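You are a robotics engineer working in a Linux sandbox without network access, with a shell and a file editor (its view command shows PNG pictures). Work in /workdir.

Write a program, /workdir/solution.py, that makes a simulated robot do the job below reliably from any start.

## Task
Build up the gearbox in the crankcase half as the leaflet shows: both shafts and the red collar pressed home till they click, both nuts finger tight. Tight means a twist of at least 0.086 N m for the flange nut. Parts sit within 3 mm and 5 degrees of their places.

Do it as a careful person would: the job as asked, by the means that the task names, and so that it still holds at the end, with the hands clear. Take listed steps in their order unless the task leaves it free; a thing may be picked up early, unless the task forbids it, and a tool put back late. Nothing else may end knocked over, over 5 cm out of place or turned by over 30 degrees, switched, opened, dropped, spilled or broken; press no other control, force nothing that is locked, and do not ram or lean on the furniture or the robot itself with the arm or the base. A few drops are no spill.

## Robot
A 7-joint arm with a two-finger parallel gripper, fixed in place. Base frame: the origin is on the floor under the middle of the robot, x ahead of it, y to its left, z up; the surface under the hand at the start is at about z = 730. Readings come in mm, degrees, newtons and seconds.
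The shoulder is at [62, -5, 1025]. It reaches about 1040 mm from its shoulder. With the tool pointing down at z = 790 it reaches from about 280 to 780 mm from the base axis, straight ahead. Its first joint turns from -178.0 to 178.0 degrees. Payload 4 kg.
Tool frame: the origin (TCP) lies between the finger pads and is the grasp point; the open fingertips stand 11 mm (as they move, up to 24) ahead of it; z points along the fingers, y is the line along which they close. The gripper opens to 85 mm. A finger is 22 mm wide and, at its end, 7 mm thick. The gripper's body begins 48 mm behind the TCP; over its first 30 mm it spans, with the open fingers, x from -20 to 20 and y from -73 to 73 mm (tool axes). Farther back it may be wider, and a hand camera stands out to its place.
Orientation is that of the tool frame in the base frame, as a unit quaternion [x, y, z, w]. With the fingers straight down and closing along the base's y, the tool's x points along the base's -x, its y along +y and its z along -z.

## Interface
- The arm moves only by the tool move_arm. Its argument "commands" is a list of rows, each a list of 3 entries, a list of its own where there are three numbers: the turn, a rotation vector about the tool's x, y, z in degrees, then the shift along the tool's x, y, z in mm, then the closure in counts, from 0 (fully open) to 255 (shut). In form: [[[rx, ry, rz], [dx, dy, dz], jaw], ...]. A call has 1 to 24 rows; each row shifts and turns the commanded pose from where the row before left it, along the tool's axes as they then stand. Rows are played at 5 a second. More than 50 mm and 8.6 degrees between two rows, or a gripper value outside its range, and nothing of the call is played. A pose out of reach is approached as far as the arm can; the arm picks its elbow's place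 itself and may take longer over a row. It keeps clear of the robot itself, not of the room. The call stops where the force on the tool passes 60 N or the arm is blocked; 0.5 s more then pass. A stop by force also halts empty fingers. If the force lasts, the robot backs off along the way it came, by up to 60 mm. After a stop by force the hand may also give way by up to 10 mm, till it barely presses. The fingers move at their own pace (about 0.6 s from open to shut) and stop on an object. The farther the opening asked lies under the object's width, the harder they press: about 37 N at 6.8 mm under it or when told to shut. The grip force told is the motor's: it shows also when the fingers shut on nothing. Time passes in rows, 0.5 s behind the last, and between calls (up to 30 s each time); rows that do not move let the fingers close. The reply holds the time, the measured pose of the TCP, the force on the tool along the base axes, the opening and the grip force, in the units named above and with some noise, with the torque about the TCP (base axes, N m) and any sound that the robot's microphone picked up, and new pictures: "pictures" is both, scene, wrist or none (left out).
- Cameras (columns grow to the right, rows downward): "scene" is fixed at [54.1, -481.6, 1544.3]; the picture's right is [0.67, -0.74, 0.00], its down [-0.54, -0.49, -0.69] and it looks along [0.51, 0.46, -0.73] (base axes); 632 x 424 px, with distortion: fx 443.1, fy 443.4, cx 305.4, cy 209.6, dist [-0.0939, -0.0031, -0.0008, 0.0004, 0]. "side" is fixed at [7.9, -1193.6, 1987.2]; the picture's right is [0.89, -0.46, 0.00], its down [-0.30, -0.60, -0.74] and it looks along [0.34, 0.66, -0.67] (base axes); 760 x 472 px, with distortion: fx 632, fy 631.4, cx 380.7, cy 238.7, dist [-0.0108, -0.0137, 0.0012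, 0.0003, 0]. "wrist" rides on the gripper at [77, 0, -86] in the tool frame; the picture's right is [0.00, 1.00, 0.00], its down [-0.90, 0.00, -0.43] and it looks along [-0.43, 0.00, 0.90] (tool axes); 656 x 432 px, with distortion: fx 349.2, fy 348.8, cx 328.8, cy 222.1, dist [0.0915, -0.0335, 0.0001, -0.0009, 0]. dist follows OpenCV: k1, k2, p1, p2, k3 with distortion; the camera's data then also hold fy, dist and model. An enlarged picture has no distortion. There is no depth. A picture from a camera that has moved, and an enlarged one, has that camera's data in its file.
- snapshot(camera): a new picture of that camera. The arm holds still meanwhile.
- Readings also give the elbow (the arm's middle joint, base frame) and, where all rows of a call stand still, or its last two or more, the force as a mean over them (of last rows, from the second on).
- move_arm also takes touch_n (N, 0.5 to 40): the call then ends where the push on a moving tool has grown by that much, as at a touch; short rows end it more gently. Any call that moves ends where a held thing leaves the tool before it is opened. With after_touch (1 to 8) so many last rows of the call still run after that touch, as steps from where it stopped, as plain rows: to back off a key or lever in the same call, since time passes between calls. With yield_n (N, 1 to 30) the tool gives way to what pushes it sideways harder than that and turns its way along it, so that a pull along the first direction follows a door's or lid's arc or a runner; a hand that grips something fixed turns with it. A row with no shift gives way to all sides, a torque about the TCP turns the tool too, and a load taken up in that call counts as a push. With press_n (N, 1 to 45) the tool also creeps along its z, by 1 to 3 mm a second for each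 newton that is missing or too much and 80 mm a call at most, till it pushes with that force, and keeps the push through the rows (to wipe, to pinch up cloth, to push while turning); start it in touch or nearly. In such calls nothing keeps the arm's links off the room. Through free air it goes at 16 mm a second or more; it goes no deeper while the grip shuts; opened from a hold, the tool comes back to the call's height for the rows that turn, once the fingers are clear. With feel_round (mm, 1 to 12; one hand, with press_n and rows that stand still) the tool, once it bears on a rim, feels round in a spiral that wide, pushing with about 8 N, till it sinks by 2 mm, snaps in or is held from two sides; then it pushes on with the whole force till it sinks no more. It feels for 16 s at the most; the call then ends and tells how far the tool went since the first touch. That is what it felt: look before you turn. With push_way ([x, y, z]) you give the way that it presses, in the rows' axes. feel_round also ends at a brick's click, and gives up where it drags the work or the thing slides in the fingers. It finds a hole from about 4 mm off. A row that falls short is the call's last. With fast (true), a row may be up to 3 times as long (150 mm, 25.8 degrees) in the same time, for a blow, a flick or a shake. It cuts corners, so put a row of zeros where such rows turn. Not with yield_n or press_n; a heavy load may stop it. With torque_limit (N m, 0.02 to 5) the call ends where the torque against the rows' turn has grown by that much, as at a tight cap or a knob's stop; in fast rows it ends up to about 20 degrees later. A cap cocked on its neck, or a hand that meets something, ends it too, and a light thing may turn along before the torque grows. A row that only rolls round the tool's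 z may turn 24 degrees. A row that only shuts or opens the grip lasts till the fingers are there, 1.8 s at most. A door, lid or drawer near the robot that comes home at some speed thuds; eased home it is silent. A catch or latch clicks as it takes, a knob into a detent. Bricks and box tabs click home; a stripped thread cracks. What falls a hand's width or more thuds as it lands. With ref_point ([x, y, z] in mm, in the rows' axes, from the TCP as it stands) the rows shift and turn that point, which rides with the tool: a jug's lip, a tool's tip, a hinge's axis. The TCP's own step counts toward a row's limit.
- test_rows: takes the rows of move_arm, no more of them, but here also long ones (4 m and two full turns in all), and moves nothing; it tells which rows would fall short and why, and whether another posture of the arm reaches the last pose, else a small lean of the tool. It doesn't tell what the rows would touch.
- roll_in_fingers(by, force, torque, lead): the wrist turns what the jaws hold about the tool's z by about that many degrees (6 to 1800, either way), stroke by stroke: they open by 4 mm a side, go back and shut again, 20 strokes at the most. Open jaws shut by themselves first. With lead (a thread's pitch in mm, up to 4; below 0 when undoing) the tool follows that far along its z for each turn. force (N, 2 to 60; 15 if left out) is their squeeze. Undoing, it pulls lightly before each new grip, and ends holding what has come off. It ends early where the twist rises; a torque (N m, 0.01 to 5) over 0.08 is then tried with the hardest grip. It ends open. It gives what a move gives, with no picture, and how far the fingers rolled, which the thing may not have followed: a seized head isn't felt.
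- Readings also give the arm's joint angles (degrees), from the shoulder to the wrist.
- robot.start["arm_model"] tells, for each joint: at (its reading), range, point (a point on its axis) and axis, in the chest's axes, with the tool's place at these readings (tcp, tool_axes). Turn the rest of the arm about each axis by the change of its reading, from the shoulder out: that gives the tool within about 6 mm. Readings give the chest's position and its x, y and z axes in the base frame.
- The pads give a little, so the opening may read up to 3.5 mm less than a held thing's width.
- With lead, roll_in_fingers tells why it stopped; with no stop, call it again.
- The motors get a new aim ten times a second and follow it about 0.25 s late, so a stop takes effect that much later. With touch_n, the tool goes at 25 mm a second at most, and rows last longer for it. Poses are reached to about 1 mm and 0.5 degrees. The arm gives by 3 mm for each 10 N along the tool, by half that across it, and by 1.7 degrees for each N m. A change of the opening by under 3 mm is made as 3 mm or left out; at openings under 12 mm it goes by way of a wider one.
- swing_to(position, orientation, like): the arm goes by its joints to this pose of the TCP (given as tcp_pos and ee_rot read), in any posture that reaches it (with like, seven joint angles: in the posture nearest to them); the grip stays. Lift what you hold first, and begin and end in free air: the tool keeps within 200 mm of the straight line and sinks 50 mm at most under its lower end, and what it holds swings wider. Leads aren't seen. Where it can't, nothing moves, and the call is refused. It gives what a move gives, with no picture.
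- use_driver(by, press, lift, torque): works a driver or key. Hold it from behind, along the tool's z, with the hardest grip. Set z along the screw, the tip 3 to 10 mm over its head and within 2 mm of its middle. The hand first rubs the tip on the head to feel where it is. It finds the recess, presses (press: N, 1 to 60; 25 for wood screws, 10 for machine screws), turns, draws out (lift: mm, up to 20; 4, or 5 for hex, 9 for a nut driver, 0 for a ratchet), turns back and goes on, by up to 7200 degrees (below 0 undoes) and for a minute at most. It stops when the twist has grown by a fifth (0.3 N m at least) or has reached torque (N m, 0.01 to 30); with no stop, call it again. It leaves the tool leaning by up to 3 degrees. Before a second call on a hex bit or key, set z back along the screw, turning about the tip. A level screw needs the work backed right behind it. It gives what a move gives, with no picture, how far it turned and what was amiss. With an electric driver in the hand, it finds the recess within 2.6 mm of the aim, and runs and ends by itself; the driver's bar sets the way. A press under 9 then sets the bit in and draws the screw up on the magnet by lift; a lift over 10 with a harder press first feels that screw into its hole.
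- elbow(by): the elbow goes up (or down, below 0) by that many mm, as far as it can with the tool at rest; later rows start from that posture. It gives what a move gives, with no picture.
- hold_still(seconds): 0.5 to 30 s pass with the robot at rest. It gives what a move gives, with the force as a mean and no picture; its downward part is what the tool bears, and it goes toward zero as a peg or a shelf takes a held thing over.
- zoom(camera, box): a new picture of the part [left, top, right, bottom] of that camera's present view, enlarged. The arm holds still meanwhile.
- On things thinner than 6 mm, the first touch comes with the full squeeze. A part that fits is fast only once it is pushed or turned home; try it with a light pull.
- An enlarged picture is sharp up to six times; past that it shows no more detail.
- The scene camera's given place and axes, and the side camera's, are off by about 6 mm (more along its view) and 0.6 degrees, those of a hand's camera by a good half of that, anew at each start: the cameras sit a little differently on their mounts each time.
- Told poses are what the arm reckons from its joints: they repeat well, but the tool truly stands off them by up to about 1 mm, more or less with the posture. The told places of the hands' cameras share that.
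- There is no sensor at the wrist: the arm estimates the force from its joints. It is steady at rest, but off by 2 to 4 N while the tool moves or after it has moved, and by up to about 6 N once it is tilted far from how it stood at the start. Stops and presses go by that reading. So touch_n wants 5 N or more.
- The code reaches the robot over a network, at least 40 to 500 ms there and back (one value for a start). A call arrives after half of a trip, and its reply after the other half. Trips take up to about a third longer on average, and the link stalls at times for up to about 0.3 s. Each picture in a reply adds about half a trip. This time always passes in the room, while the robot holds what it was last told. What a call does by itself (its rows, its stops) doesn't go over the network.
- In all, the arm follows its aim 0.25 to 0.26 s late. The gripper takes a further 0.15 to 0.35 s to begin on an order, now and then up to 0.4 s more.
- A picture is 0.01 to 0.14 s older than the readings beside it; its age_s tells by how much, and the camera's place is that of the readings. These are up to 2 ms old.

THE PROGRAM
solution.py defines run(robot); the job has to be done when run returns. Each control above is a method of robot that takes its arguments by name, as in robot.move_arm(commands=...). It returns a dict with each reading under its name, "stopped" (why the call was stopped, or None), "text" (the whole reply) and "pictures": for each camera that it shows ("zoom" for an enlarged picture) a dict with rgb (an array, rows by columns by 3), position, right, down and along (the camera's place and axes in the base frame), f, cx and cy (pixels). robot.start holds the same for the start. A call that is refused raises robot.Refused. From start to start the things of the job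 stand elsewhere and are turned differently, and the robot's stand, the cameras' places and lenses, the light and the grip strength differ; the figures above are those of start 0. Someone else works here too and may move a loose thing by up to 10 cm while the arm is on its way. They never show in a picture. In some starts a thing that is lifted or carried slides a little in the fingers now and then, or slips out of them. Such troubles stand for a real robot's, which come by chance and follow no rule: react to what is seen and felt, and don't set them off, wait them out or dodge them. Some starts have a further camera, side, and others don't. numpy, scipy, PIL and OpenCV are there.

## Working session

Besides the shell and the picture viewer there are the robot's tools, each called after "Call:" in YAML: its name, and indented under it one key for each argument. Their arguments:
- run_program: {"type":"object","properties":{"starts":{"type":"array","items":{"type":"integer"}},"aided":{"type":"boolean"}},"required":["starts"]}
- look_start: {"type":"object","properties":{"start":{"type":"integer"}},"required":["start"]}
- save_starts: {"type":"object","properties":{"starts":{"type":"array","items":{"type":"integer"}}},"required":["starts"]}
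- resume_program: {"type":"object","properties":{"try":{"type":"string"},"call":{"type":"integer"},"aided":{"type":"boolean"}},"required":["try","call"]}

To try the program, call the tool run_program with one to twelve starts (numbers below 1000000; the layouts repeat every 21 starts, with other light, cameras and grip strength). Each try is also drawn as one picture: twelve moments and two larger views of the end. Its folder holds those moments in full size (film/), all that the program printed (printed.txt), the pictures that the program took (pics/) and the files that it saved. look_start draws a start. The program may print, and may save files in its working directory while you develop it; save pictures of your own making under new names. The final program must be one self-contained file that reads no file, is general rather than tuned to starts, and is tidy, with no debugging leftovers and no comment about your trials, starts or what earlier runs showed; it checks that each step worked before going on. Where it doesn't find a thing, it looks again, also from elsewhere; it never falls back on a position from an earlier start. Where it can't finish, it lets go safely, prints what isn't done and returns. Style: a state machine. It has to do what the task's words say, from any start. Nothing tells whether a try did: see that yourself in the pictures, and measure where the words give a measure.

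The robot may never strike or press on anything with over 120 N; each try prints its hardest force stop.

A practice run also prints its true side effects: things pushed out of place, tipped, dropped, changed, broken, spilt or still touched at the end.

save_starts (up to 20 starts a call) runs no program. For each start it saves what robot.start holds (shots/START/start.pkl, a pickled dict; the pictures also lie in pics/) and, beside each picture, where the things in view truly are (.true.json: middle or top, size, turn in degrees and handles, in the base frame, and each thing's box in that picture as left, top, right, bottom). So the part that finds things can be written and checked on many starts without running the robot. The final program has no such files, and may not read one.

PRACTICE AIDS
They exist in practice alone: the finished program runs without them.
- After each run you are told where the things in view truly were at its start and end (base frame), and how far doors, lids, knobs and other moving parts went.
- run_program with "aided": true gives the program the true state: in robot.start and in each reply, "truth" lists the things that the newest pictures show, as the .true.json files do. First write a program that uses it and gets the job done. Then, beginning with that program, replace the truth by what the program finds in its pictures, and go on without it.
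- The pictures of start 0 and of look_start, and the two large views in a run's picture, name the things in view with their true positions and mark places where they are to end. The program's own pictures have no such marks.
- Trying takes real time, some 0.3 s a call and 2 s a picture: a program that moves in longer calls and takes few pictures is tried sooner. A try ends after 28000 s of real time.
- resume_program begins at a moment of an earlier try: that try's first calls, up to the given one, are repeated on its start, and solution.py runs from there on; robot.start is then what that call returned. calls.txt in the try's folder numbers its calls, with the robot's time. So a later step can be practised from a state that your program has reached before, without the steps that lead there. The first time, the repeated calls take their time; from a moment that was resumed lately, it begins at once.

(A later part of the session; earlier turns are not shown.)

Call:
run_program:
  starts: [36,37,38,39,40,41,42,43]

```text
start 36: the program ran to its end; ended at 1410 s after 598 calls; force stops 0; side effects: none; picture: runs/022_start36/film.png
truly, at the start (base frame, mm): crankcase half middle [601.0, 15.0, 787.0], turned -85.0 degrees; red ringed bright gear middle [807.0, -329.0, 736.0], turned -111.0 degrees; red ringed dark gear middle [373.0, 397.0, 736.0], turned 26.0 degrees; yellow ringed bright gear middle [525.0, 243.0, 736.0], turned 70.0 degrees; yellow ringed dark gear middle [816.0, 21.0, 736.0], turned -104.0 degrees; green ringed bright gear middle [449.0, -33.0, 736.0], turned 77.0 degrees; green ringed dark gear middle [630.0, 409.0, 736.0], turned -77.0 degrees; blue ringed bright gear middle [784.0, 205.0, 736.0], turned -9.0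 degrees; blue ringed dark gear middle [483.0, 98.0, 736.0], turned 52.0 degrees; small bronze spacer middle [566.0, -148.0, 735.0], turned -153.0 degrees; large bronze spacer middle [405.0, 223.0, 735.0], turned -120.0 degrees; distance tube middle [731.0, 336.0, 757.0], turned -96.0 degrees; distance tube middle [717.0, -194.0, 757.0], turned 82.0 degrees; bearing bridge middle [740.0, 50.0, 735.0], turned -90.0 degrees; black oil seal middle [487.0, -201.0, 734.0], turned 60.0 degrees; front sprocket middle [764.0, -104.0, 735.0], turned -47.0 degrees
truly, at the end (base frame, mm): crankcase half middle [596.0, 17.0, 787.0], turned -84.0 degrees; red ringed bright gear middle [594.0, 38.0, 768.0], turned -152.0 degrees; red ringed dark gear middle [598.0, -4.0, 768.0], turned 21.0 degrees; yellow ringed bright gear middle [593.0, 38.0, 780.0], turned 42.0 degrees; yellow ringed dark gear middle [598.0, -4.0, 780.0], turned -39.0 degrees; green ringed bright gear middle [594.0, 38.0, 792.0], turned 148.0 degrees; green ringed dark gear middle [598.0, -5.0, 792.0], turned 70.0 degrees; blue ringed bright gear middle [594.0, 38.0, 804.0], turned -73.0 degrees; blue ringed dark gear middle [599.0, -4.0, 804.0], turned -151.0 degrees; small bronze spacer middle [593.0, 38.0, 815.0], turned -178.0 degrees; large bronze spacer middle [598.0, -4.0, 815.0], turned 170.0 degrees; distance tube middle [587.0, 99.0, 793.0], turned 148.0 degrees; distance tube middle [604.0, -66.0, 793.0], turned -94.0 degrees; bearing bridge middle [595.0, 17.0, 826.0], turned -84.0 degrees; black oil seal middle [598.0, -4.0, 835.0], turned -174.0 degrees; front sprocket middle [598.0, -4.0, 844.0], turned 32.0 degrees
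The dark shaft is in place: it clicked.
The bright shaft is in place: it clicked.
The red ringed bright gear is in place.
The red ringed dark gear is in place.
The yellow ringed bright gear is in place.
The yellow ringed dark gear is in place.
The green ringed bright gear is in place.
The green ringed dark gear is in place.
The blue ringed bright gear is in place.
The blue ringed dark gear is in place.
The distance tube is in place.
The distance tube is in place.
The small spacer is in place.
The large spacer is in place.
The bearing bridge is in place.
The oil seal is in place.
The flange nut is in place: it bears a twist of 0.18 N m.
The flange nut is in place: it bears a twist of 0.18 N m.
The front sprocket is in place.
The red collar is in place: it clicked.

start 37: the program ran to its end; ended at 1598 s after 653 calls; force stops 0; side effects: none; picture: runs/022_start37/film.png
truly, at the start (base frame, mm): crankcase half middle [587.0, -33.0, 787.0], turned -88.0 degrees; red ringed bright gear middle [596.0, -276.0, 736.0], turned -154.0 degrees; red ringed dark gear middle [820.0, 264.0, 736.0], turned 72.0 degrees; yellow ringed bright gear middle [575.0, 304.0, 736.0], turned 93.0 degrees; yellow ringed dark gear middle [713.0, -158.0, 736.0], turned -81.0 degrees; green ringed bright gear middle [804.0, -315.0, 736.0], turned -105.0 degrees; green ringed dark gear middle [451.0, 14.0, 736.0], turned -33.0 degrees; blue ringed bright gear middle [474.0, 231.0, 736.0], turned -47.0 degrees; blue ringed dark gear middle [624.0, -196.0, 736.0], turned 40.0 degrees; small bronze spacer middle [568.0, -195.0, 735.0], turned 39.0 degrees; large bronze spacer middle [796.0, 391.0, 735.0], turned 4.0 degrees; distance tube middle [447.0, 146.0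, 757.0], turned 7.0 degrees; distance tube middle [476.0, -185.0, 757.0], turned -12.0 degrees; bearing bridge middle [766.0, -11.0, 735.0], turned -94.0 degrees; black oil seal middle [699.0, -425.0, 734.0], turned -134.0 degrees; front sprocket middle [383.0, -251.0, 735.0], turned 147.0 degrees
truly, at the end (base frame, mm): crankcase half middle [584.0, -34.0, 787.0], turned -88.0 degrees; red ringed bright gear middle [583.0, -12.0, 768.0], turned 161.0 degrees; red ringed dark gear middle [585.0, -55.0, 768.0], turned 128.0 degrees; yellow ringed bright gear middle [584.0, -13.0, 780.0], turned -17.0 degrees; yellow ringed dark gear middle [585.0, -55.0, 780.0], turned -19.0 degrees; green ringed bright gear middle [583.0, -12.0, 792.0], turned -146.0 degrees; green ringed dark gear middle [585.0, -55.0, 792.0], turned 135.0 degrees; blue ringed bright gear middle [584.0, -13.0, 804.0], turned -87.0 degrees; blue ringed dark gear middle [585.0, -55.0, 804.0], turned -180.0 degrees; large bronze spacer middle [585.0, -54.0, 815.0], turned 36.0 degrees; distance tube middle [587.0, -116.0, 793.0], turned 157.0 degrees; distance tube middle [581.0, 49.0, 793.0], turned -13.0 degrees; bearing bridge middle [584.0, -34.0, 826.0], turned -88.0 degrees; black oil seal middle [585.0, -54.0, 835.0], turned -45.0 degrees; front sprocket middle [586.0, -55.0, 844.0], turned -13.0 degrees; bright input shaft middle [583.0, -13.0, 790.0], turned -134.0 degrees
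The dark shaft is in place: it clicked.
The bright shaft is in place: it clicked.
The red ringed bright gear is in place.
The red ringed dark gear is in place.
The yellow ringed bright gear is in place.
The yellow ringed dark gear is in place.
The green ringed bright gear is in place.
The green ringed dark gear is in place.
The blue ringed bright gear is in place.
The blue ringed dark gear is in place.
The distance tube is in place.
The distance tube is in place.
The small spacer is in place.
The large spacer is in place.
The bearing bridge is in place.
The oil seal is in place.
The flange nut is in place: it bears a twist of 0.18 N m.
The flange nut is in place: it bears a twist of 0.18 N m.
The front sprocket is in place.
The red collar is in place: it clicked.

start 38: the program ran to its end; ended at 2043 s after 995 calls; force stops 0; side effects: none; picture: runs/022_start38/film.png
truly, at the start (base frame, mm): crankcase half middle [648.0, -24.0, 787.0], turned -86.0 degrees; red ringed bright gear middle [625.0, -204.0, 736.0], turned -7.0 degrees; red ringed dark gear middle [551.0, 277.0, 736.0], turned -114.0 degrees; yellow ringed bright gear middle [435.0, 242.0, 736.0], turned -175.0 degrees; yellow ringed dark gear middle [497.0, -71.0, 736.0], turned -160.0 degrees; green ringed bright gear middle [689.0, -223.0, 736.0], turned 139.0 degrees; green ringed dark gear middle [794.0, 253.0, 736.0], turned 22.0 degrees; blue ringed bright gear middle [488.0, 19.0, 736.0], turned 178.0 degrees; blue ringed dark gear middle [376.0, 58.0, 736.0], turned -54.0 degrees; small bronze spacer middle [442.0, -142.0, 735.0], turned 95.0 degrees; large bronze spacer middle [633.0, 179.0, 735.0], turned 79.0 degrees; distance tube middle [719.0, 359.0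, 757.0], turned -59.0 degrees; distance tube middle [727.0, -353.0, 757.0], turned 0.0 degrees; bearing bridge middle [797.0, -99.0, 735.0], turned -75.0 degrees; black oil seal middle [675.0, -295.0, 734.0], turned -103.0 degrees; front sprocket middle [408.0, -310.0, 735.0], turned -10.0 degrees
truly, at the end (base frame, mm): crankcase half middle [648.0, -24.0, 787.0], turned -86.0 degrees; red ringed bright gear middle [646.0, -3.0, 768.0], turned -75.0 degrees; red ringed dark gear middle [650.0, -45.0, 768.0], turned -21.0 degrees; yellow ringed bright gear middle [646.0, -3.0, 780.0], turned -166.0 degrees; yellow ringed dark gear middle [649.0, -45.0, 780.0], turned -72.0 degrees; green ringed bright gear middle [647.0, -3.0, 792.0], turned 155.0 degrees; green ringed dark gear middle [649.0, -46.0, 792.0], turned 76.0 degrees; blue ringed bright gear middle [646.0, -3.0, 804.0], turned -146.0 degrees; blue ringed dark gear middle [649.0, -45.0, 804.0], turned 27.0 degrees; small bronze spacer middle [647.0, -3.0, 815.0], turned 16.0 degrees; large bronze spacer middle [649.0, -45.0, 815.0], turned 158.0 degrees; distance tube middle [654.0, -107.0, 793.0], turned 5.0 degrees; distance tube middle [642.0, 59.0, 793.0], turned -33.0 degrees; bearing bridge middle [648.0, -24.0, 826.0], turned -86.0 degrees; black oil seal middle [649.0, -45.0, 835.0], turned 53.0 degrees; front sprocket middle [649.0, -45.0, 844.0], turned -157.0 degrees
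The dark shaft is in place: it clicked.
The bright shaft is in place: it clicked.
The red ringed bright gear is in place.
The red ringed dark gear is in place.
The yellow ringed bright gear is in place.
The yellow ringed dark gear is in place.
The green ringed bright gear is in place.
The green ringed dark gear is in place.
The blue ringed bright gear is in place.
The blue ringed dark gear is in place.
The distance tube is in place.
The distance tube is in place.
The small spacer is in place.
The large spacer is in place.
The bearing bridge is in place.
The oil seal is in place.
The flange nut is in place: it bears a twist of 0.18 N m.
The flange nut is in place: it bears a twist of 0.18 N m.
The front sprocket is in place.
The red collar is in place: it clicked.

start 39: the program ran to its end; ended at 1504 s after 616 calls; force stops 0; side effects: none; picture: runs/022_start39/film.png
truly, at the start (base frame, mm): crankcase half middle [608.0, -68.0, 787.0], turned -94.0 degrees; red ringed bright gear middle [494.0, 26.0, 736.0], turned 23.0 degrees; red ringed dark gear middle [812.0, 178.0, 736.0], turned -19.0 degrees; yellow ringed bright gear middle [461.0, 115.0, 736.0], turned -12.0 degrees; yellow ringed dark gear middle [492.0, -336.0, 736.0], turned -13.0 degrees; green ringed bright gear middle [487.0, -431.0, 736.0], turned -168.0 degrees; green ringed dark gear middle [448.0, 412.0, 736.0], turned -26.0 degrees; blue ringed bright gear middle [814.0, 82.0, 736.0], turned 11.0 degrees; blue ringed dark gear middle [475.0, -69.0, 736.0], turned 4.0 degrees; small bronze spacer middle [483.0, -160.0, 735.0], turned 165.0 degrees; large bronze spacer middle [502.0, 284.0, 735.0], turned 101.0 degrees; distance tube middle [489.0, 235.0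, 757.0], turned 1.0 degrees; distance tube middle [617.0, -330.0, 757.0], turned -70.0 degrees; bearing bridge middle [743.0, -76.0, 735.0], turned 86.0 degrees; black oil seal middle [613.0, -423.0, 734.0], turned 156.0 degrees; front sprocket middle [655.0, -228.0, 735.0], turned 3.0 degrees
truly, at the end (base frame, mm): crankcase half middle [606.0, -67.0, 787.0], turned -94.0 degrees; red ringed bright gear middle [607.0, -46.0, 768.0], turned 45.0 degrees; red ringed dark gear middle [605.0, -87.0, 768.0], turned 25.0 degrees; yellow ringed bright gear middle [607.0, -46.0, 780.0], turned 169.0 degrees; yellow ringed dark gear middle [605.0, -87.0, 780.0], turned 133.0 degrees; green ringed bright gear middle [608.0, -46.0, 792.0], turned 177.0 degrees; green ringed dark gear middle [604.0, -88.0, 792.0], turned -8.0 degrees; blue ringed bright gear middle [607.0, -46.0, 804.0], turned -37.0 degrees; blue ringed dark gear middle [605.0, -88.0, 804.0], turned 19.0 degrees; small bronze spacer middle [607.0, -46.0, 815.0], turned -168.0 degrees; large bronze spacer middle [605.0, -88.0, 815.0], turned 159.0 degrees; distance tube middle [601.0, -150.0, 793.0], turned 118.0 degrees; distance tube middle [612.0, 16.0, 793.0], turned -134.0 degrees; bearing bridge middle [606.0, -67.0, 826.0], turned -94.0 degrees; black oil seal middle [604.0, -87.0, 835.0], turned -14.0 degrees; front sprocket middle [605.0, -87.0, 844.0], turned 76.0 degrees
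The dark shaft is in place: it clicked.
The bright shaft is in place: it clicked.
The red ringed bright gear is in place.
The red ringed dark gear is in place.
The yellow ringed bright gear is in place.
The yellow ringed dark gear is in place.
The green ringed bright gear is in place.
The green ringed dark gear is in place.
The blue ringed bright gear is in place.
The blue ringed dark gear is in place.
The distance tube is in place.
The distance tube is in place.
The small spacer is in place.
The large spacer is in place.
The bearing bridge is in place.
The oil seal is in place.
The flange nut is in place: it bears a twist of 0.18 N m.
The flange nut is in place: it bears a twist of 0.18 N m.
The front sprocket is in place.
The red collar is in place: it clicked.

start 40: the program ran to its end; ended at 1454 s after 602 calls; force stops 0; side effects: none; picture: runs/022_start40/film.png
truly, at the start (base frame, mm): crankcase half middle [572.0, 120.0, 787.0], turned -176.0 degrees; red ringed bright gear middle [495.0, -2.0, 736.0], turned -3.0 degrees; red ringed dark gear middle [632.0, 307.0, 736.0], turned 9.0 degrees; yellow ringed bright gear middle [538.0, 393.0, 736.0], turned 161.0 degrees; yellow ringed dark gear middle [660.0, -98.0, 736.0], turned -69.0 degrees; green ringed bright gear middle [566.0, -64.0, 736.0], turned 31.0 degrees; green ringed dark gear middle [411.0, 274.0, 736.0], turned -75.0 degrees; blue ringed bright gear middle [813.0, 339.0, 736.0], turned -94.0 degrees; blue ringed dark gear middle [755.0, -178.0, 736.0], turned 4.0 degrees; small bronze spacer middle [582.0, -224.0, 735.0], turned -5.0 degrees; large bronze spacer middle [613.0, 471.0, 735.0], turned -5.0 degrees; distance tube middle [767.0, 189.0, 757.0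], turned -46.0 degrees; distance tube middle [526.0, -128.0, 757.0], turned -76.0 degrees; bearing bridge middle [773.0, 53.0, 735.0], turned -67.0 degrees; black oil seal middle [580.0, -289.0, 734.0], turned 84.0 degrees; front sprocket middle [675.0, -200.0, 735.0], turned 101.0 degrees
truly, at the end (base frame, mm): crankcase half middle [572.0, 121.0, 787.0], turned -176.0 degrees; red ringed bright gear middle [593.0, 122.0, 768.0], turned 134.0 degrees; red ringed dark gear middle [551.0, 119.0, 768.0], turned 9.0 degrees; yellow ringed bright gear middle [593.0, 122.0, 780.0], turned 155.0 degrees; yellow ringed dark gear middle [551.0, 119.0, 780.0], turned -55.0 degrees; green ringed bright gear middle [593.0, 122.0, 792.0], turned 135.0 degrees; green ringed dark gear middle [551.0, 119.0, 792.0], turned -10.0 degrees; blue ringed bright gear middle [593.0, 123.0, 804.0], turned -137.0 degrees; blue ringed dark gear middle [551.0, 119.0, 804.0], turned 24.0 degrees; small bronze spacer middle [593.0, 123.0, 815.0], turned 91.0 degrees; large bronze spacer middle [551.0, 119.0, 815.0], turned -46.0 degrees; distance tube middle [489.0, 115.0, 793.0], turned -78.0 degrees; distance tube middle [655.0, 127.0, 793.0], turned 66.0 degrees; bearing bridge middle [571.0, 120.0, 826.0], turned -176.0 degrees; black oil seal middle [551.0, 120.0, 835.0], turned 145.0 degrees; front sprocket middle [551.0, 119.0, 844.0], turned 131.0 degrees
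The dark shaft is in place: it clicked.
The bright shaft is in place: it clicked.
The red ringed bright gear is in place.
The red ringed dark gear is in place.
The yellow ringed bright gear is in place.
The yellow ringed dark gear is in place.
The green ringed bright gear is in place.
The green ringed dark gear is in place.
The blue ringed bright gear is in place.
The blue ringed dark gear is in place.
The distance tube is in place.
The distance tube is in place.
The small spacer is in place.
The large spacer is in place.
The bearing bridge is in place.
The oil seal is in place.
The flange nut is in place: it bears a twist of 0.18 N m.
The flange nut is in place: it bears a twist of 0.18 N m.
The front sprocket is in place.
The red collar is in place: it clicked.

start 41: the program ran to its end; ended at 1435 s after 636 calls; force stops 0; side effects: none; picture: runs/022_start41/film.png
truly, at the start (base frame, mm): crankcase half middle [604.0, 13.0, 787.0], turned -93.0 degrees; red ringed bright gear middle [437.0, -275.0, 736.0], turned 84.0 degrees; red ringed dark gear middle [630.0, 219.0, 736.0], turned -102.0 degrees; yellow ringed bright gear middle [659.0, 359.0, 736.0], turned -11.0 degrees; yellow ringed dark gear middle [694.0, -238.0, 736.0], turned -17.0 degrees; green ringed bright gear middle [737.0, -86.0, 736.0], turned 95.0 degrees; green ringed dark gear middle [430.0, 290.0, 736.0], turned 120.0 degrees; blue ringed bright gear middle [728.0, 60.0, 736.0], turned -114.0 degrees; blue ringed dark gear middle [585.0, -328.0, 736.0], turned 171.0 degrees; small bronze spacer middle [516.0, -324.0, 735.0], turned -125.0 degrees; large bronze spacer middle [808.0, 363.0, 735.0], turned 61.0 degrees; distance tube middle [484.0, -15.0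, 757.0], turned 139.0 degrees; distance tube middle [374.0, -119.0, 757.0], turned -178.0 degrees; bearing bridge middle [801.0, 192.0, 735.0], turned 90.0 degrees; black oil seal middle [472.0, -211.0, 734.0], turned -18.0 degrees; front sprocket middle [780.0, -313.0, 735.0], turned 13.0 degrees
truly, at the end (base frame, mm): crankcase half middle [604.0, 13.0, 787.0], turned -93.0 degrees; red ringed bright gear middle [606.0, 33.0, 768.0], turned 152.0 degrees; red ringed dark gear middle [603.0, -8.0, 768.0], turned -30.0 degrees; yellow ringed bright gear middle [606.0, 33.0, 780.0], turned -13.0 degrees; yellow ringed dark gear middle [603.0, -8.0, 780.0], turned 128.0 degrees; green ringed bright gear middle [606.0, 33.0, 792.0], turned 106.0 degrees; green ringed dark gear middle [603.0, -8.0, 792.0], turned -152.0 degrees; blue ringed bright gear middle [605.0, 33.0, 804.0], turned -163.0 degrees; blue ringed dark gear middle [603.0, -8.0, 804.0], turned -90.0 degrees; small bronze spacer middle [606.0, 33.0, 815.0], turned -100.0 degrees; large bronze spacer middle [603.0, -8.0, 815.0], turned 118.0 degrees; distance tube middle [609.0, 96.0, 793.0], turned 1.0 degrees; distance tube middle [600.0, -70.0, 793.0], turned -81.0 degrees; bearing bridge middle [604.0, 13.0, 826.0], turned -93.0 degrees; black oil seal middle [603.0, -8.0, 835.0], turned 143.0 degrees; front sprocket middle [603.0, -8.0, 844.0], turned 98.0 degrees
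The dark shaft is in place: it clicked.
The bright shaft is in place: it clicked.
The red ringed bright gear is in place.
The red ringed dark gear is in place.
The yellow ringed bright gear is in place.
The yellow ringed dark gear is in place.
The green ringed bright gear is in place.
The green ringed dark gear is in place.
The blue ringed bright gear is in place.
The blue ringed dark gear is in place.
The distance tube is in place.
The distance tube is in place.
The small spacer is in place.
The large spacer is in place.
The bearing bridge is in place.
The oil seal is in place.
The flange nut is in place: it bears a twist of 0.18 N m.
The flange nut is in place: it bears a twist of 0.18 N m.
The front sprocket is in place.
The red collar is in place: it clicked.

start 42: the program ran to its end; ended at 1540 s after 640 calls; force stops 0; side effects: none; picture: runs/022_start42/film.png
truly, at the start (base frame, mm): crankcase half middle [620.0, 0.0, 787.0], turned -90.0 degrees; red ringed bright gear middle [574.0, -148.0, 736.0], turned 20.0 degrees; red ringed dark gear middle [476.0, 64.0, 736.0], turned -113.0 degrees; yellow ringed bright gear middle [580.0, 262.0, 736.0], turned 174.0 degrees; yellow ringed dark gear middle [611.0, -270.0, 736.0], turned -172.0 degrees; green ringed bright gear middle [661.0, -169.0, 736.0], turned -49.0 degrees; green ringed dark gear middle [461.0, -79.0, 736.0], turned -156.0 degrees; blue ringed bright gear middle [836.0, 261.0, 736.0], turned -37.0 degrees; blue ringed dark gear middle [469.0, -369.0, 736.0], turned 51.0 degrees; small bronze spacer middle [345.0, -211.0, 735.0], turned -144.0 degrees; large bronze spacer middle [626.0, 350.0, 735.0], turned 157.0 degrees; distance tube middle [563.0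, 205.0, 757.0], turned -36.0 degrees; distance tube middle [539.0, -351.0, 757.0], turned -66.0 degrees; bearing bridge middle [786.0, 103.0, 735.0], turned -89.0 degrees; black oil seal middle [372.0, -107.0, 734.0], turned 80.0 degrees; front sprocket middle [796.0, -303.0, 735.0], turned 4.0 degrees
truly, at the end (base frame, mm): crankcase half middle [617.0, -1.0, 787.0], turned -91.0 degrees; red ringed bright gear middle [617.0, 20.0, 768.0], turned 37.0 degrees; red ringed dark gear middle [617.0, -22.0, 768.0], turned -160.0 degrees; yellow ringed bright gear middle [617.0, 20.0, 780.0], turned 55.0 degrees; yellow ringed dark gear middle [617.0, -22.0, 780.0], turned -77.0 degrees; green ringed bright gear middle [617.0, 20.0, 792.0], turned -92.0 degrees; green ringed dark gear middle [616.0, -22.0, 792.0], turned 178.0 degrees; blue ringed bright gear middle [617.0, 20.0, 804.0], turned -111.0 degrees; blue ringed dark gear middle [617.0, -22.0, 804.0], turned -111.0 degrees; small bronze spacer middle [617.0, 20.0, 815.0], turned 169.0 degrees; large bronze spacer middle [617.0, -22.0, 815.0], turned -112.0 degrees; distance tube middle [616.0, -84.0, 793.0], turned 38.0 degrees; distance tube middle [618.0, 82.0, 793.0], turned -145.0 degrees; bearing bridge middle [617.0, -1.0, 826.0], turned -91.0 degrees; black oil seal middle [616.0, -22.0, 835.0], turned -175.0 degrees; front sprocket middle [617.0, -22.0, 844.0], turned 79.0 degrees
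The dark shaft is in place: it clicked.
The bright shaft is in place: it clicked.
The red ringed bright gear is in place.
The red ringed dark gear is in place.
The yellow ringed bright gear is in place.
The yellow ringed dark gear is in place.
The green ringed bright gear is in place.
The green ringed dark gear is in place.
The blue ringed bright gear is in place.
The blue ringed dark gear is in place.
The distance tube is in place.
The distance tube is in place.
The small spacer is in place.
The large spacer is in place.
The bearing bridge is in place.
The oil seal is in place.
The flange nut is in place: it bears a twist of 0.18 N m.
The flange nut is in place: it bears a twist of 0.18 N m.
The front sprocket is in place.
The red collar is in place: it clicked.

start 43: the program ran to its end; ended at 1470 s after 645 calls; force stops 0; side effects: none; picture: runs/022_start43/film.png
truly, at the start (base frame, mm): crankcase half middle [674.0, -2.0, 787.0], turned -68.0 degrees; red ringed bright gear middle [453.0, 144.0, 736.0], turned -107.0 degrees; red ringed dark gear middle [430.0, 226.0, 736.0], turned 77.0 degrees; yellow ringed bright gear middle [753.0, 184.0, 736.0], turned -34.0 degrees; yellow ringed dark gear middle [690.0, -265.0, 736.0], turned 16.0 degrees; green ringed bright gear middle [485.0, 39.0, 736.0], turned -65.0 degrees; green ringed dark gear middle [739.0, 386.0, 736.0], turned 108.0 degrees; blue ringed bright gear middle [760.0, 271.0, 736.0], turned -164.0 degrees; blue ringed dark gear middle [521.0, -66.0, 736.0], turned -162.0 degrees; small bronze spacer middle [470.0, -226.0, 735.0], turned -124.0 degrees; large bronze spacer middle [378.0, 307.0, 735.0], turned 67.0 degrees; distance tube middle [428.0, 440.0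, 757.0], turned 127.0 degrees; distance tube middle [458.0, -182.0, 757.0], turned 128.0 degrees; bearing bridge middle [832.0, 426.0, 735.0], turned -81.0 degrees; black oil seal middle [819.0, -12.0, 734.0], turned -8.0 degrees; front sprocket middle [376.0, -20.0, 735.0], turned 39.0 degrees
truly, at the end (base frame, mm): crankcase half middle [674.0, -2.0, 787.0], turned -69.0 degrees; red ringed bright gear middle [667.0, 17.0, 768.0], turned 50.0 degrees; red ringed dark gear middle [682.0, -22.0, 768.0], turned -150.0 degrees; yellow ringed bright gear middle [666.0, 17.0, 780.0], turned -98.0 degrees; yellow ringed dark gear middle [682.0, -22.0, 780.0], turned -166.0 degrees; green ringed bright gear middle [667.0, 17.0, 792.0], turned 154.0 degrees; green ringed dark gear middle [682.0, -22.0, 792.0], turned 177.0 degrees; blue ringed bright gear middle [667.0, 17.0, 804.0], turned 126.0 degrees; blue ringed dark gear middle [682.0, -21.0, 804.0], turned 21.0 degrees; small bronze spacer middle [667.0, 17.0, 815.0], turned -44.0 degrees; large bronze spacer middle [682.0, -22.0, 815.0], turned 103.0 degrees; distance tube middle [644.0, 75.0, 793.0], turned 28.0 degrees; distance tube middle [704.0, -79.0, 793.0], turned -109.0 degrees; bearing bridge middle [674.0, -2.0, 826.0], turned -69.0 degrees; black oil seal middle [682.0, -22.0, 835.0], turned 73.0 degrees; front sprocket middle [681.0, -22.0, 844.0], turned 135.0 degrees
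The dark shaft is in place: it clicked.
The bright shaft is in place: it clicked.
The red ringed bright gear is in place.
The red ringed dark gear is in place.
The yellow ringed bright gear is in place.
The yellow ringed dark gear is in place.
The green ringed bright gear is in place.
The green ringed dark gear is in place.
The blue ringed bright gear is in place.
The blue ringed dark gear is in place.
The distance tube is in place.
The distance tube is in place.
The small spacer is in place.
The large spacer is in place.
The bearing bridge is in place.
The oil seal is in place.
The flange nut is in place: it bears a twist of 0.18 N m.
The flange nut is in place: it bears a twist of 0.18 N m.
The front sprocket is in place.
The red collar is in place: it clicked.
```

```bash
cd /workdir; for s in 36 37 38 39 40 41 42 43; do echo "== $s"; python3 sm.py 022_start$s | sed -E 's/([A-Z]{3})[A-Z_]*@/\1@/g' | cut -c1-1500; done
```

```text
== 36
dark..; dark..3.5 2.0; brig..2.25 1.5; red ringed bright gear t164: FIN@99 PIC@102 CAR@107 THR@111 [114 stopped in row 3: it sank and be] CHE@115 level=1.0 NEX@120
red ..0.0; yellow ringed bright gear t255: FIN@143 PIC@146 CAR@151 THR@155 [160 stopped in row 3: it sank and be] CHE@161 level=0.75 NEX@166
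yell..0.5; green ringed bright gear t346: FIN@192 PIC@195 FIN@201 PIC@206 CAR@211 THR@215 [218 stopped in row 3: it sank and be] CHE@219 level=-0.5 NEX@224
green ringed dark gear t416: FIN@224 PIC@227 CAR@232 THR@236 CHE@246 level=8.0 MES@251 CHE@258 level=1.5 NEX@263
blue..-0.25; blue..0.0; dist..-0.25; dist..1.0; small spacer t667: FIN@361 PIC@364 CAR@369 THR@373 [377 stopped in row 3: it sank and be] CHE@378 level=1.5 NEX@383
larg..0.0; bear..0.25; oil ..0.25; flange nut t825: FIN@457 PIC@460 CAR@465 THR@469 [476 stopped in row 3: it sank and be] CHE@477 level=6.0 TIG@482 CHE@490 level=-1.25 NEX@495
flan..6.0 -0.75; fron..-0.25; red ..0.5 0.0;  t1406: FIN@597

== 37
dark..; dark..3.25 1.75; brig..2.25 1.75; red ..-0.25; red ..0.75; yell..0.25; yellow ringed dark gear t341: FIN@190 PIC@193 FIN@199 PIC@204 CAR@209 THR@213 CHE@219 level=0.75 NEX@224
gree..0.5; green ringed dark gear t451: FIN@245 PIC@248 CAR@253 THR@258 CHE@268 level=7.5 MES@273 CHE@283 level=1.5 NEX@288
blue ringed bright gear t537: FIN@288 PIC@291 CAR@297 THR@301 [304 stopped in row 3: it sank and be] CHE@305 level=-0.25 NEX@310
blue ringed dark gear t586: FIN@310 PIC@313 CAR@318 THR@322 CHE@330 level=7.5 MES@335 CHE@346 level=1.5 NEX@351
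dist..0.25; dist..0.5; small spacer t768: FIN@404 PIC@407 CAR@412 THR@416 [420 stopped in row 3: it sank and be] CHE@421 level=0.0 NEX@426
larg..1.25; bear..0.0; oil ..0.5; flan..6.75 -0.5; flan..6.25 -1.5; fron..-1.75; red collar t1532: FIN@618 PIC@621 CAR@627 THR@631 [634 stopped in row 3: it sank and be] CHE@635 level=1.5 PRE@640 <snap> CHE@646 [647 stopped in row 3: the held thing] level=0.25 NEX@652
 t1594: FIN@652

== 38
dark..; dark..2.25 1.5; brig..2.0 1.5; red ..-0.5; red ..-0.5; yell..0.0; yellow ringed dark gear t313: FIN@181 SUR@184 FIN@202 FIN@202 RUM@210 SUR@240 FIN@264 FIN@264 RUM@276 SUR@312 FIN@330 FIN@330 RUM@338 SUR@370 FIN@394 FIN@394 RUM@406 PIC@436 CAR@443 SET@446 FIN@450 PIC@455 CAR@460 THR@464 CHE@474 level=0.0 NEX@479
gree..0.5; green ringed dark gear t843: FIN@502 PIC@505 CAR@510 THR@514 CHE@523 level=7.75 MES@528 CHE@539 level=1.0 NEX@544
blue..-0.25; blue..0.0; dist..0.75; dist..0.75; small spacer t1089: FIN@642 SUR@652 FIN@670 FIN@670 RUM@682 PIC@714 CAR@721 SET@724 FIN@728 PIC@733 CAR@739 THR@743 CHE@751 level=-0.25 NEX@756
large spacer t1278: FIN@756 SUR@766 FIN@784 FIN@784 PIC@787 CAR@792 THR@796 [803 stopped in row 3: it sank and be] CHE@804 level=0.0 NEX@809
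bear..-0.25; oil seal t1391: FIN@834 PIC@837 CAR@844 THR@848 [852 stopped in row 3: it sank and be] CHE@853 level=2.0 NEX@858
flan..6.75 -0.5; flange nut t1680: FIN@893 PIC@896 CAR@901 THR@905 [909 stopped in row 3: it sank and be] CHE@910 level=6.25 TIG@915 CHE@927 level=-0.5 NEX@932
fron..-1.5; red collar t1975: FIN@956 PIC@959 CAR@964 THR@968 [973 stopped in row 3: it sank and be] CHE@974 level=1.5 PRE@979 <snap> CHE@988 [989 stopped in row 3: the held thing] level=0.25 NEX@994
 t2038: FIN@994

== 39
dark..; dark..2.25 1.0; brig..1.75 1.0; red ringed bright gear t207: FIN@112 PIC@115 CAR@120 THR@124 [130 stopped in row 3: it sank and be] CHE@131 level=1.0 NEX@136
red ..0.0; yell..0.75; yell..0.25; gree..-0.5; green ringed dark gear t445: FIN@236 PIC@239 CAR@244 THR@248 CHE@256 level=7.0 MES@261 CHE@272 level=1.0 NEX@277
blue..0.25; blue..-0.25; dist..-0.25; dist..-0.25; small spacer t703: FIN@374 PIC@377 CAR@382 THR@386 [389 stopped in row 3: it sank and be] CHE@390 level=1.0 NEX@395
larg..-0.25; bear..-0.25; oil ..1.75; flan..7.25 0.0; flan..7.25 -1.0; fron..-0.5; red collar t1434: FIN@573 PIC@576 CAR@582 THR@586 [593 stopped in row 3: it sank and be] CHE@594 level=2.5 PRE@599 <snap> CHE@609 level=0.25 NEX@615
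 t1500: FIN@615

== 40
dark..; dark..2.25 1.75; brig..3.0 2.0; red ..0.75; red ringed dark gear t230: FIN@131 PIC@134 CAR@139 THR@143 CHE@148 level=7.5 MES@153 CHE@165 level=0.5 NEX@170
yell..0.25; yell..0.5; gree..0.25; gree..1.0; blue..-0.25; blue..1.5; dist..0.75; dist..-0.25; smal..-0.25; larg..1.25; bear..0.25; oil ..-0.75; flan..6.5 -1.0; flan..6.25 -1.5; fron..0.0; red ..1.5 0.0;  t1449: FIN@601

== 41
dark..; dark..2.0 1.25; brig..2.5 1.0; red ringed bright gear t176: FIN@110 PIC@113 FIN@120 PIC@125 CAR@132 THR@136 CHE@145 level=0.75 NEX@150
red ..1.0; yell..0.25; yell..0.25; gree..-0.25; gree..1.0; blue..-0.25; blue..0.75; dist..0.0; dist..0.5; smal..-0.75; larg..0.0; bearing bridge t711: FIN@413 PIC@416 CAR@426 SET@429 FIN@433 PIC@438 CAR@445 THR@449 CHE@457 level=0.25 NEX@462
oil ..0.0; flan..5.75 -1.0; flan..6.75 -1.25; fron..0.75; red collar t1370: FIN@598 PIC@601 CAR@606 THR@610 [614 stopped in row 3: it sank and be] CHE@615 level=1.0 PRE@620 <snap> CHE@629 level=-0.25 NEX@635
 t1431: FIN@635

== 42
dark..; dark..2.0 1.25; brig..2.0 1.25; red ..0.25; red ..0.25; yell..0.25; yellow ringed dark gear t329: FIN@181 PIC@184 CAR@189 THR@193 CHE@203 level=7.0 MES@208 CHE@218 level=1.0 NEX@223
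gree..-0.5; green ringed dark gear t455: FIN@249 PIC@252 CAR@257 THR@261 [268 stopped in row 3: it sank and be] CHE@271 level=7.25 MES@276 CHE@285 level=1.0 NEX@290
blue..0.25; blue..0.0; dist..0.75; dist..1.0; smal..1.0; larg..0.25; bear..0.0; oil seal t870: FIN@462 PIC@465 CAR@470 THR@474 [481 stopped in row 3: it sank and be] CHE@482 level=1.25 NEX@487
flan..6.5 -1.25; flan..6.5 -0.75; fron..0.0; red ..0.0 -0.5;  t1536: FIN@639

== 43
dark..; dark..3.25 1.5; brig..2.5 1.25; red ..1.25; red ringed dark gear t224: FIN@135 PIC@138 CAR@144 THR@148 CHE@156 level=6.5 MES@161 CHE@170 level=0.5 NEX@175
yell..0.5; yellow ringed dark gear t341: FIN@200 PIC@203 CAR@208 THR@213 CHE@223 level=7.25 MES@228 CHE@235 level=1.0 NEX@240
gree..0.0; gree..1.0; blue..-0.25; blue..-0.25; dist..0.25; dist..0.75; smal..0.25; larg..0.5; bearing bridge t751: FIN@429 PIC@432 RAK@432 FIN@439 PIC@444 CAR@451 THR@455 CHE@463 level=0.25 NEX@468
oil ..-1.0; flan..6.5 -1.25; flan..6.5 -0.75; fron..0.25; red collar t1403: FIN@605 PIC@608 CAR@614 THR@618 [625 stopped in row 3: it sank and be] CHE@626 level=0.5 PRE@631 <snap> CHE@638 [639 stopped in row 3: the held thing] level=-0.75 NEX@644
 t1464: FIN@644
```

View /workdir/runs/022_start37/film.png

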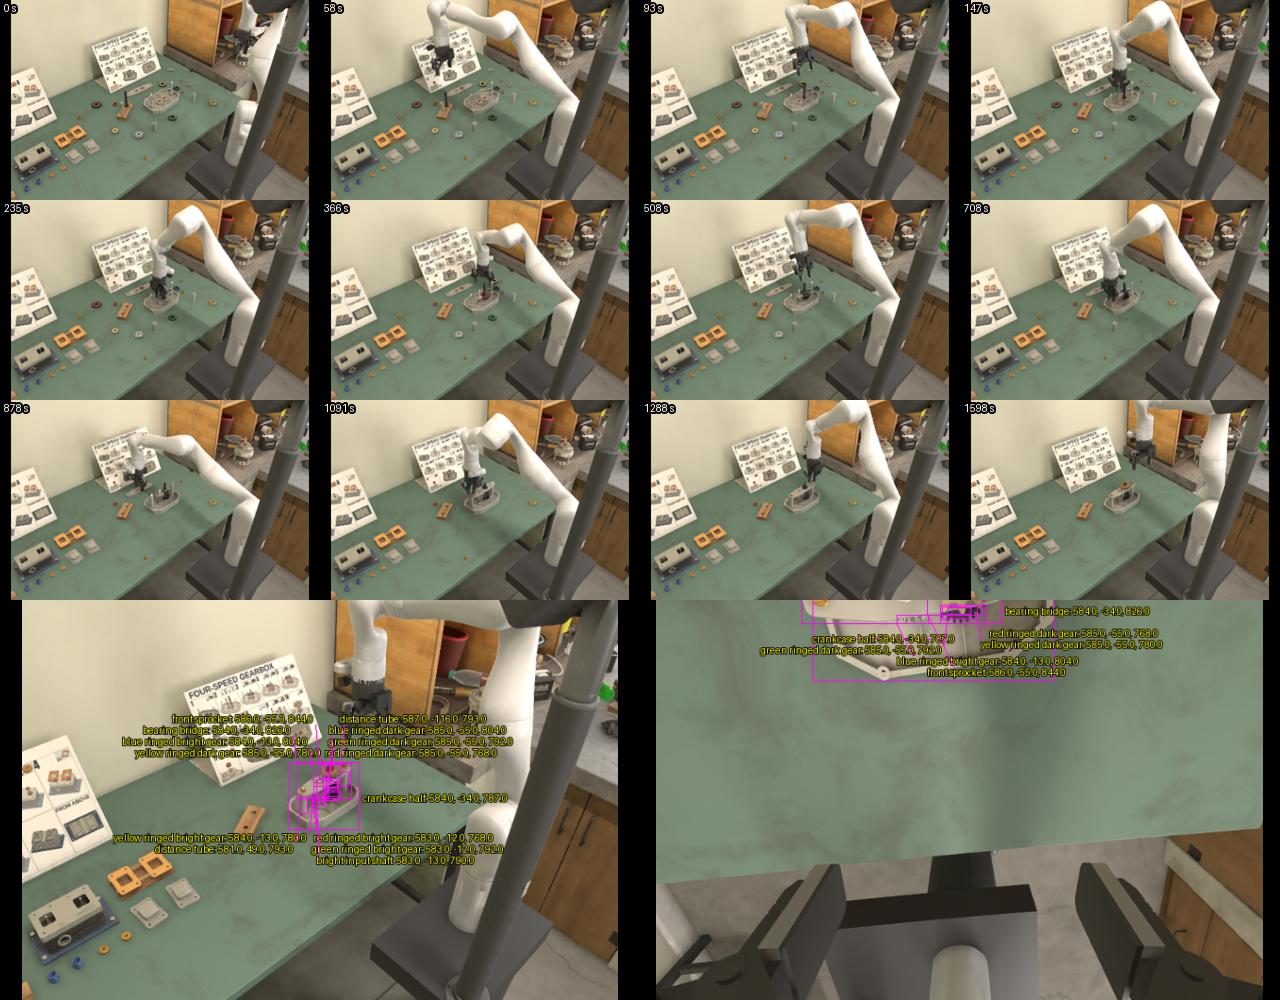

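```bash
cd /workdir && python3 sm.py 022_start38 181 215 -f -a | cut -c1-1500; python3 sm.py 022_start38 640 684 -f -a | cut -c1-1500;  python3 sm.py 022_start38 755 790 -f -a | cut -c1-1500; cat sm.py | head -40; cat src/f_bench.py
```

```text
 level=0.0
yellow ringed bright gear t313: NEXT@181
yellow ringed dark gear t313: FIND@181 (yellow ringed  1.43 0.14 1.0 d0.1) SURVEY@184 FIND_CASE@202 FIND@202 (yellow ringed  1.42 0.25 1.0 d0.3) (yellow ringed  0.41 0.73 0.2 d0.2) (yellow ringed  0.30 0.44 0.7 d0.6) (yellow ringed  0.23 0.24 0.9 d1.7) RUMMAGE@210

 (case 1.04 0.90 0.4 d0.4) (case 1.03 0.90 0.4 d0.5) level=0.75
distance tube t1089: NEXT@642
small spacer t1089: FIND@642 (small spacer 1.11 0.47 1.0 d0.1) (small spacer 0.57 0.47 1.0 d0.5) (small spacer 0.58 0.55 1.0 d0.7) (small spacer 0.25 0.41 0.4 d1.9) SURVEY@652 FIND_CASE@670 FIND@670 (small spacer 1.13 0.46 1.0 d0.3) (small spacer 0.55 0.27 1.0 d0.2) (small spacer 0.60 0.73 1.0 d0.8) (small spacer 0.46 0.66 0.9 d1.0) (small spacer 0.57 0.49 1.0 d0.5) (small spacer 0.49 0.41 1.0 d0.7) RUMMAGE@682

 (case 1.05 0.88 0.4 d0.5) (case 1.08 0.94 0.4 d0.6) level=-0.25
small spacer t1278: NEXT@756
large spacer t1278: FIND@756 (large spacer 1.12 0.45 0.9 d0.2) (large spacer 0.38 0.42 1.0 d1.4) (large spacer 0.39 0.79 0.5 d0.6) (large spacer 0.28 1.00 0.2 d1.0) SURVEY@766 FIND_CASE@784 FIND@784 (large spacer 1.13 0.55 0.9 d0.1) (small spacer 0.54 0.74 0.0 d1.2) (flange nut 0.80 0.32 0.0 d1.7) PICK@787

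"""dev: summarise a run:  sm.py RUN [from] [to] [-v]"""
import pickle,sys,numpy as np
from scipy.spatial.transform import Rotation
np.set_printoptions(suppress=True,linewidth=200,precision=1)
a=[x for x in sys.argv[1:] if not x.startswith('-')]; V='-v' in sys.argv; F='-f' in sys.argv
d=pickle.load(open(f'runs/{a[0]}/log.pkl','rb')); L=d['log']; lo=int(a[1]) if len(a)>1 else 0; hi=int(a[2]) if len(a)>2 else 10**9
notes={}
for n in d['notes']: notes.setdefault(n[0],[]).append(n[1:])
line=''; part=None; t=0; re_next=False
def fl():
    global line
    if line:
        import re
        st=''.join(w[:2] for w in re.findall(r' ([A-Z_]{4,})@',line))
        if V or '-a' in sys.argv or '[' in line or st not in('FIPICATHCHNE','FIPICATHCHPRCHNE','FIPICATHCHTICHNE','STSUFICA'): print(line)
        else: print(line.split(':')[0][:4]+'..'+' '.join(re.findall(r'level=(\S+)',line)),end='; ')
    line=''
for i,(name,kw,r) in enumerate(L):
    t=r.get('time_s',t)
    if not lo<=i<=hi: continue
    if V:
        fl()
        if name=='zoom': print(i,'zoom',kw['box'])
        elif 'refused' in r: print(i,name,'REFUSED',r['refused'][:150])
        else:
            o={k:v for k,v in kw.items() if k not in('commands','push_way','orientation','like','position')}
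            print(i,name[:4],len(kw.get('commands',[])),o or '','t%.0f'%t,np.array(r['tcp_pos']),'F',np.array(r['force']),'w%.1f'%r['gripper_width'],str(r.get('stopped') or '')[:70],r.get('heard') or '','OOR' if 'out of reach' in r.get('text','') else '')
    elif name!='zoom':
        if 'refused' in r: line+=f' [{i} REFUSED]'
        else:
            if r.get('heard'): line+=f" <{r['heard']}>"
            if r.get('stopped') and 'changed by as much' not in str(r['stopped']) and 'torque asked' not in str(r['stopped']): line+=f" [{i} {str(r['stopped'])[:32]}]"
    for n in notes.get(i,[]):
        if n[0]=='state':
            if n[2]!=part or V or re_next: fl(); part=n[2]; line=f'{part} t{t:.0f}:'
            line+=f' {n[1].upper()}@{i}'; re_next=n[1] in('next','calibrate') and 'SURVEY@1 ' in line or n[1]=='next'
        elif n[0]=='fit':
            if F or V: line+=f' ({n[1][:14]} {n[2]:.2f} {n[3]:.2f} {n[6] if len(n)>6 else 0:.1f} d{np.linalg.norm(n[4][:3,3]-n[5][:3,3]):.1f})'
        elif n[0]=='level': line+=f' level={n[2]}'
        else: line+=' '+' '.join(f'{x:.2f}' if isinstance(x,float) else str(x) for x in n)


# ---------------------------------------------------------------- the table

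CELL = 2.0
CORNER = np.array([100.0, -800.0])
CELLS = (500, 800)
LOW = 12.0                              # the height of small loose things
MARGINS = {10: 0.0, 6: 0.7, 2: 2.5}     # room to the sides of the hand, and what making do with it costs


def cells_of(points):
    index = np.rint((points[..., :2] - CORNER) / CELL).astype(int)
    return np.clip(index[..., 0], 0, CELLS[0] - 1), np.clip(index[..., 1], 0, CELLS[1] - 1)


def widened(image, by):
    size = 2 * int(by / CELL) + 1
    return cv2.dilate(image.astype(np.float32), cv2.getStructuringElement(cv2.MORPH_ELLIPSE, (size, size)))


def inwards(mask):
    """How far each cell lies inside a mask."""
    return CELL * cv2.distanceTransform(mask.astype(np.uint8), cv2.DIST_L2, 5)


def heights_of(things):
    """The height map of shapes at their poses."""
    heights = np.zeros(CELLS, np.float32)
    for shape, pose in things:
        points = carry(pose, shape.body)
        np.maximum.at(heights, cells_of(points), points[:, 2] - TABLE)
    return ndimage.grey_closing(heights, 2)


def table_shade_in(views):
    """The colour that most of the table's middle has."""
    places = at_height(square_grid(230, 6) + [560, 50], TABLE)
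    found = np.vstack([shades(view.sample(view.rgb, places)[0])[view.shows(places)] for view in views])
    shade = np.median(found, axis=0)
    for _ in range(3):
        distances = np.linalg.norm(found[:, :2] - shade[:2], axis=1)
        shade = np.median(found[distances <= max(0.06, np.quantile(distances, 0.2))], axis=0)
    return shade


class Bench:
    """Tells which cells of the table are taken. What has not been seen counts as taken."""

    def __init__(self):
        self.places = at_height(np.indices(CELLS).reshape(2, -1).T * CELL + CORNER, TABLE)
        self.taken = np.ones(CELLS, bool)

    def update(self, views):
        free, seen = np.zeros((2, *CELLS))
        for view in views:
            shown = view.shows(self.places).reshape(CELLS)
            u, v, _ = (values.reshape(CELLS) for values in view.project(self.places))
            free += shown & (sample(view.match("table"), u, v) > 127)
            seen += shown
        blobs, _ = ndimage.label(np.where(seen > 0, free < 0.45 * seen, self.taken))
        self.taken = (blobs > 0) & (np.bincount(blobs.ravel())[blobs] > 10)

    def off_the_table(self):
        """The cells just beyond the table's right and near edges, where nothing is in the hand's way."""
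        areas, _ = ndimage.label(inwards(~self.taken) > 5)
        widest = np.uint8(areas == np.argmax(np.bincount(areas.ravel())[1:]) + 1)
        outside = cv2.fillConvexPoly(widest, cv2.convexHull(cv2.findNonZero(widest)), 1) == 0
        right, near, _, _ = cv2.boundingRect(widest)
        rows, columns = np.indices(CELLS)
        return outside & (inwards(outside) < 80) & ((rows < near + 10) | (columns < right + 10))

    def without(self, shape, pose):
        return self.taken & (widened(heights_of([(shape, pose)]) > 0, 5) == 0)

    def occupied(self, deepest, step):
        """The places on a grid that lie on a thing, and no deeper than given inside its outline."""
        near = (widened(self.taken, 8) > 0) & (inwards(self.taken) < deepest)
        grid = np.zeros(CELLS, bool)
        grid[::int(step / CELL), ::int(step / CELL)] = True
        places = self.places[(near & grid).ravel()]
        return places[(places[:, 0] > 240) & (np.linalg.norm(places - SHOULDER, axis=1) < 1060)]

    def free_spot(self, radius, near):
        """A place within easy reach with free table round it."""
        room = np.minimum(inwards(~self.taken).ravel(), radius + 50)
        reach = np.linalg.norm((self.places - SHOULDER)[:, :2], axis=1)
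        return self.places[np.argmax(room - abs(reach - np.clip(reach, 380, 620))
                                     - 0.02 * np.linalg.norm(self.places - near, axis=1))]


class Relief:
    """How high things stand: known ones by their shapes, small ones as low, broad ones as rising inwards."""

    def __init__(self, taken, things):
        known = heights_of(things)
        unknown = taken & (widened(known > 0, 10) == 0)
        broad = widened(inwards(unknown) > 34, 34) > 0
        heights = np.where(known > 0, known, (LOW + 1) * taken + np.minimum(2 * inwards(broad), 47))
        self.levels = {margin: widened(heights, margin) + TABLE + 1.5 for margin in MARGINS}

    def rises(self, poses, points):
        """For each margin, how far the points have to rise from each pose to be clear."""
        points = carry(poses, points)
        cells = cells_of(points)
        return {margin: np.maximum((level[cells] - points[..., 2]).max(axis=1), 0)
                for margin, level in self.levels.items()}


def rested(shape, poses, grounds, support):
    """Poses that differ only in place, let down onto each of some height maps; those that would topple are left out."""
    points = carry(poses, thinned(shape.body, 250))
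    cells, heights = cells_of(points), points[..., 2] - TABLE
    sides = (points[0] - carry(poses[0], shape.centre))[:, :2] @ Circle(1).trace(1)[1].T > -3
    found, last = [], -FAR
    for ground in grounds:
        rises = (ground[cells] - heights).max(axis=1)
        borne = support[cells] + 3 > heights + rises[:, None]
        found.append(shifted(poses, np.outer(rises, UP))[(borne @ sides).all(axis=1) & (rises > last + 1)])
        last = rises
    return np.vstack(found)
```

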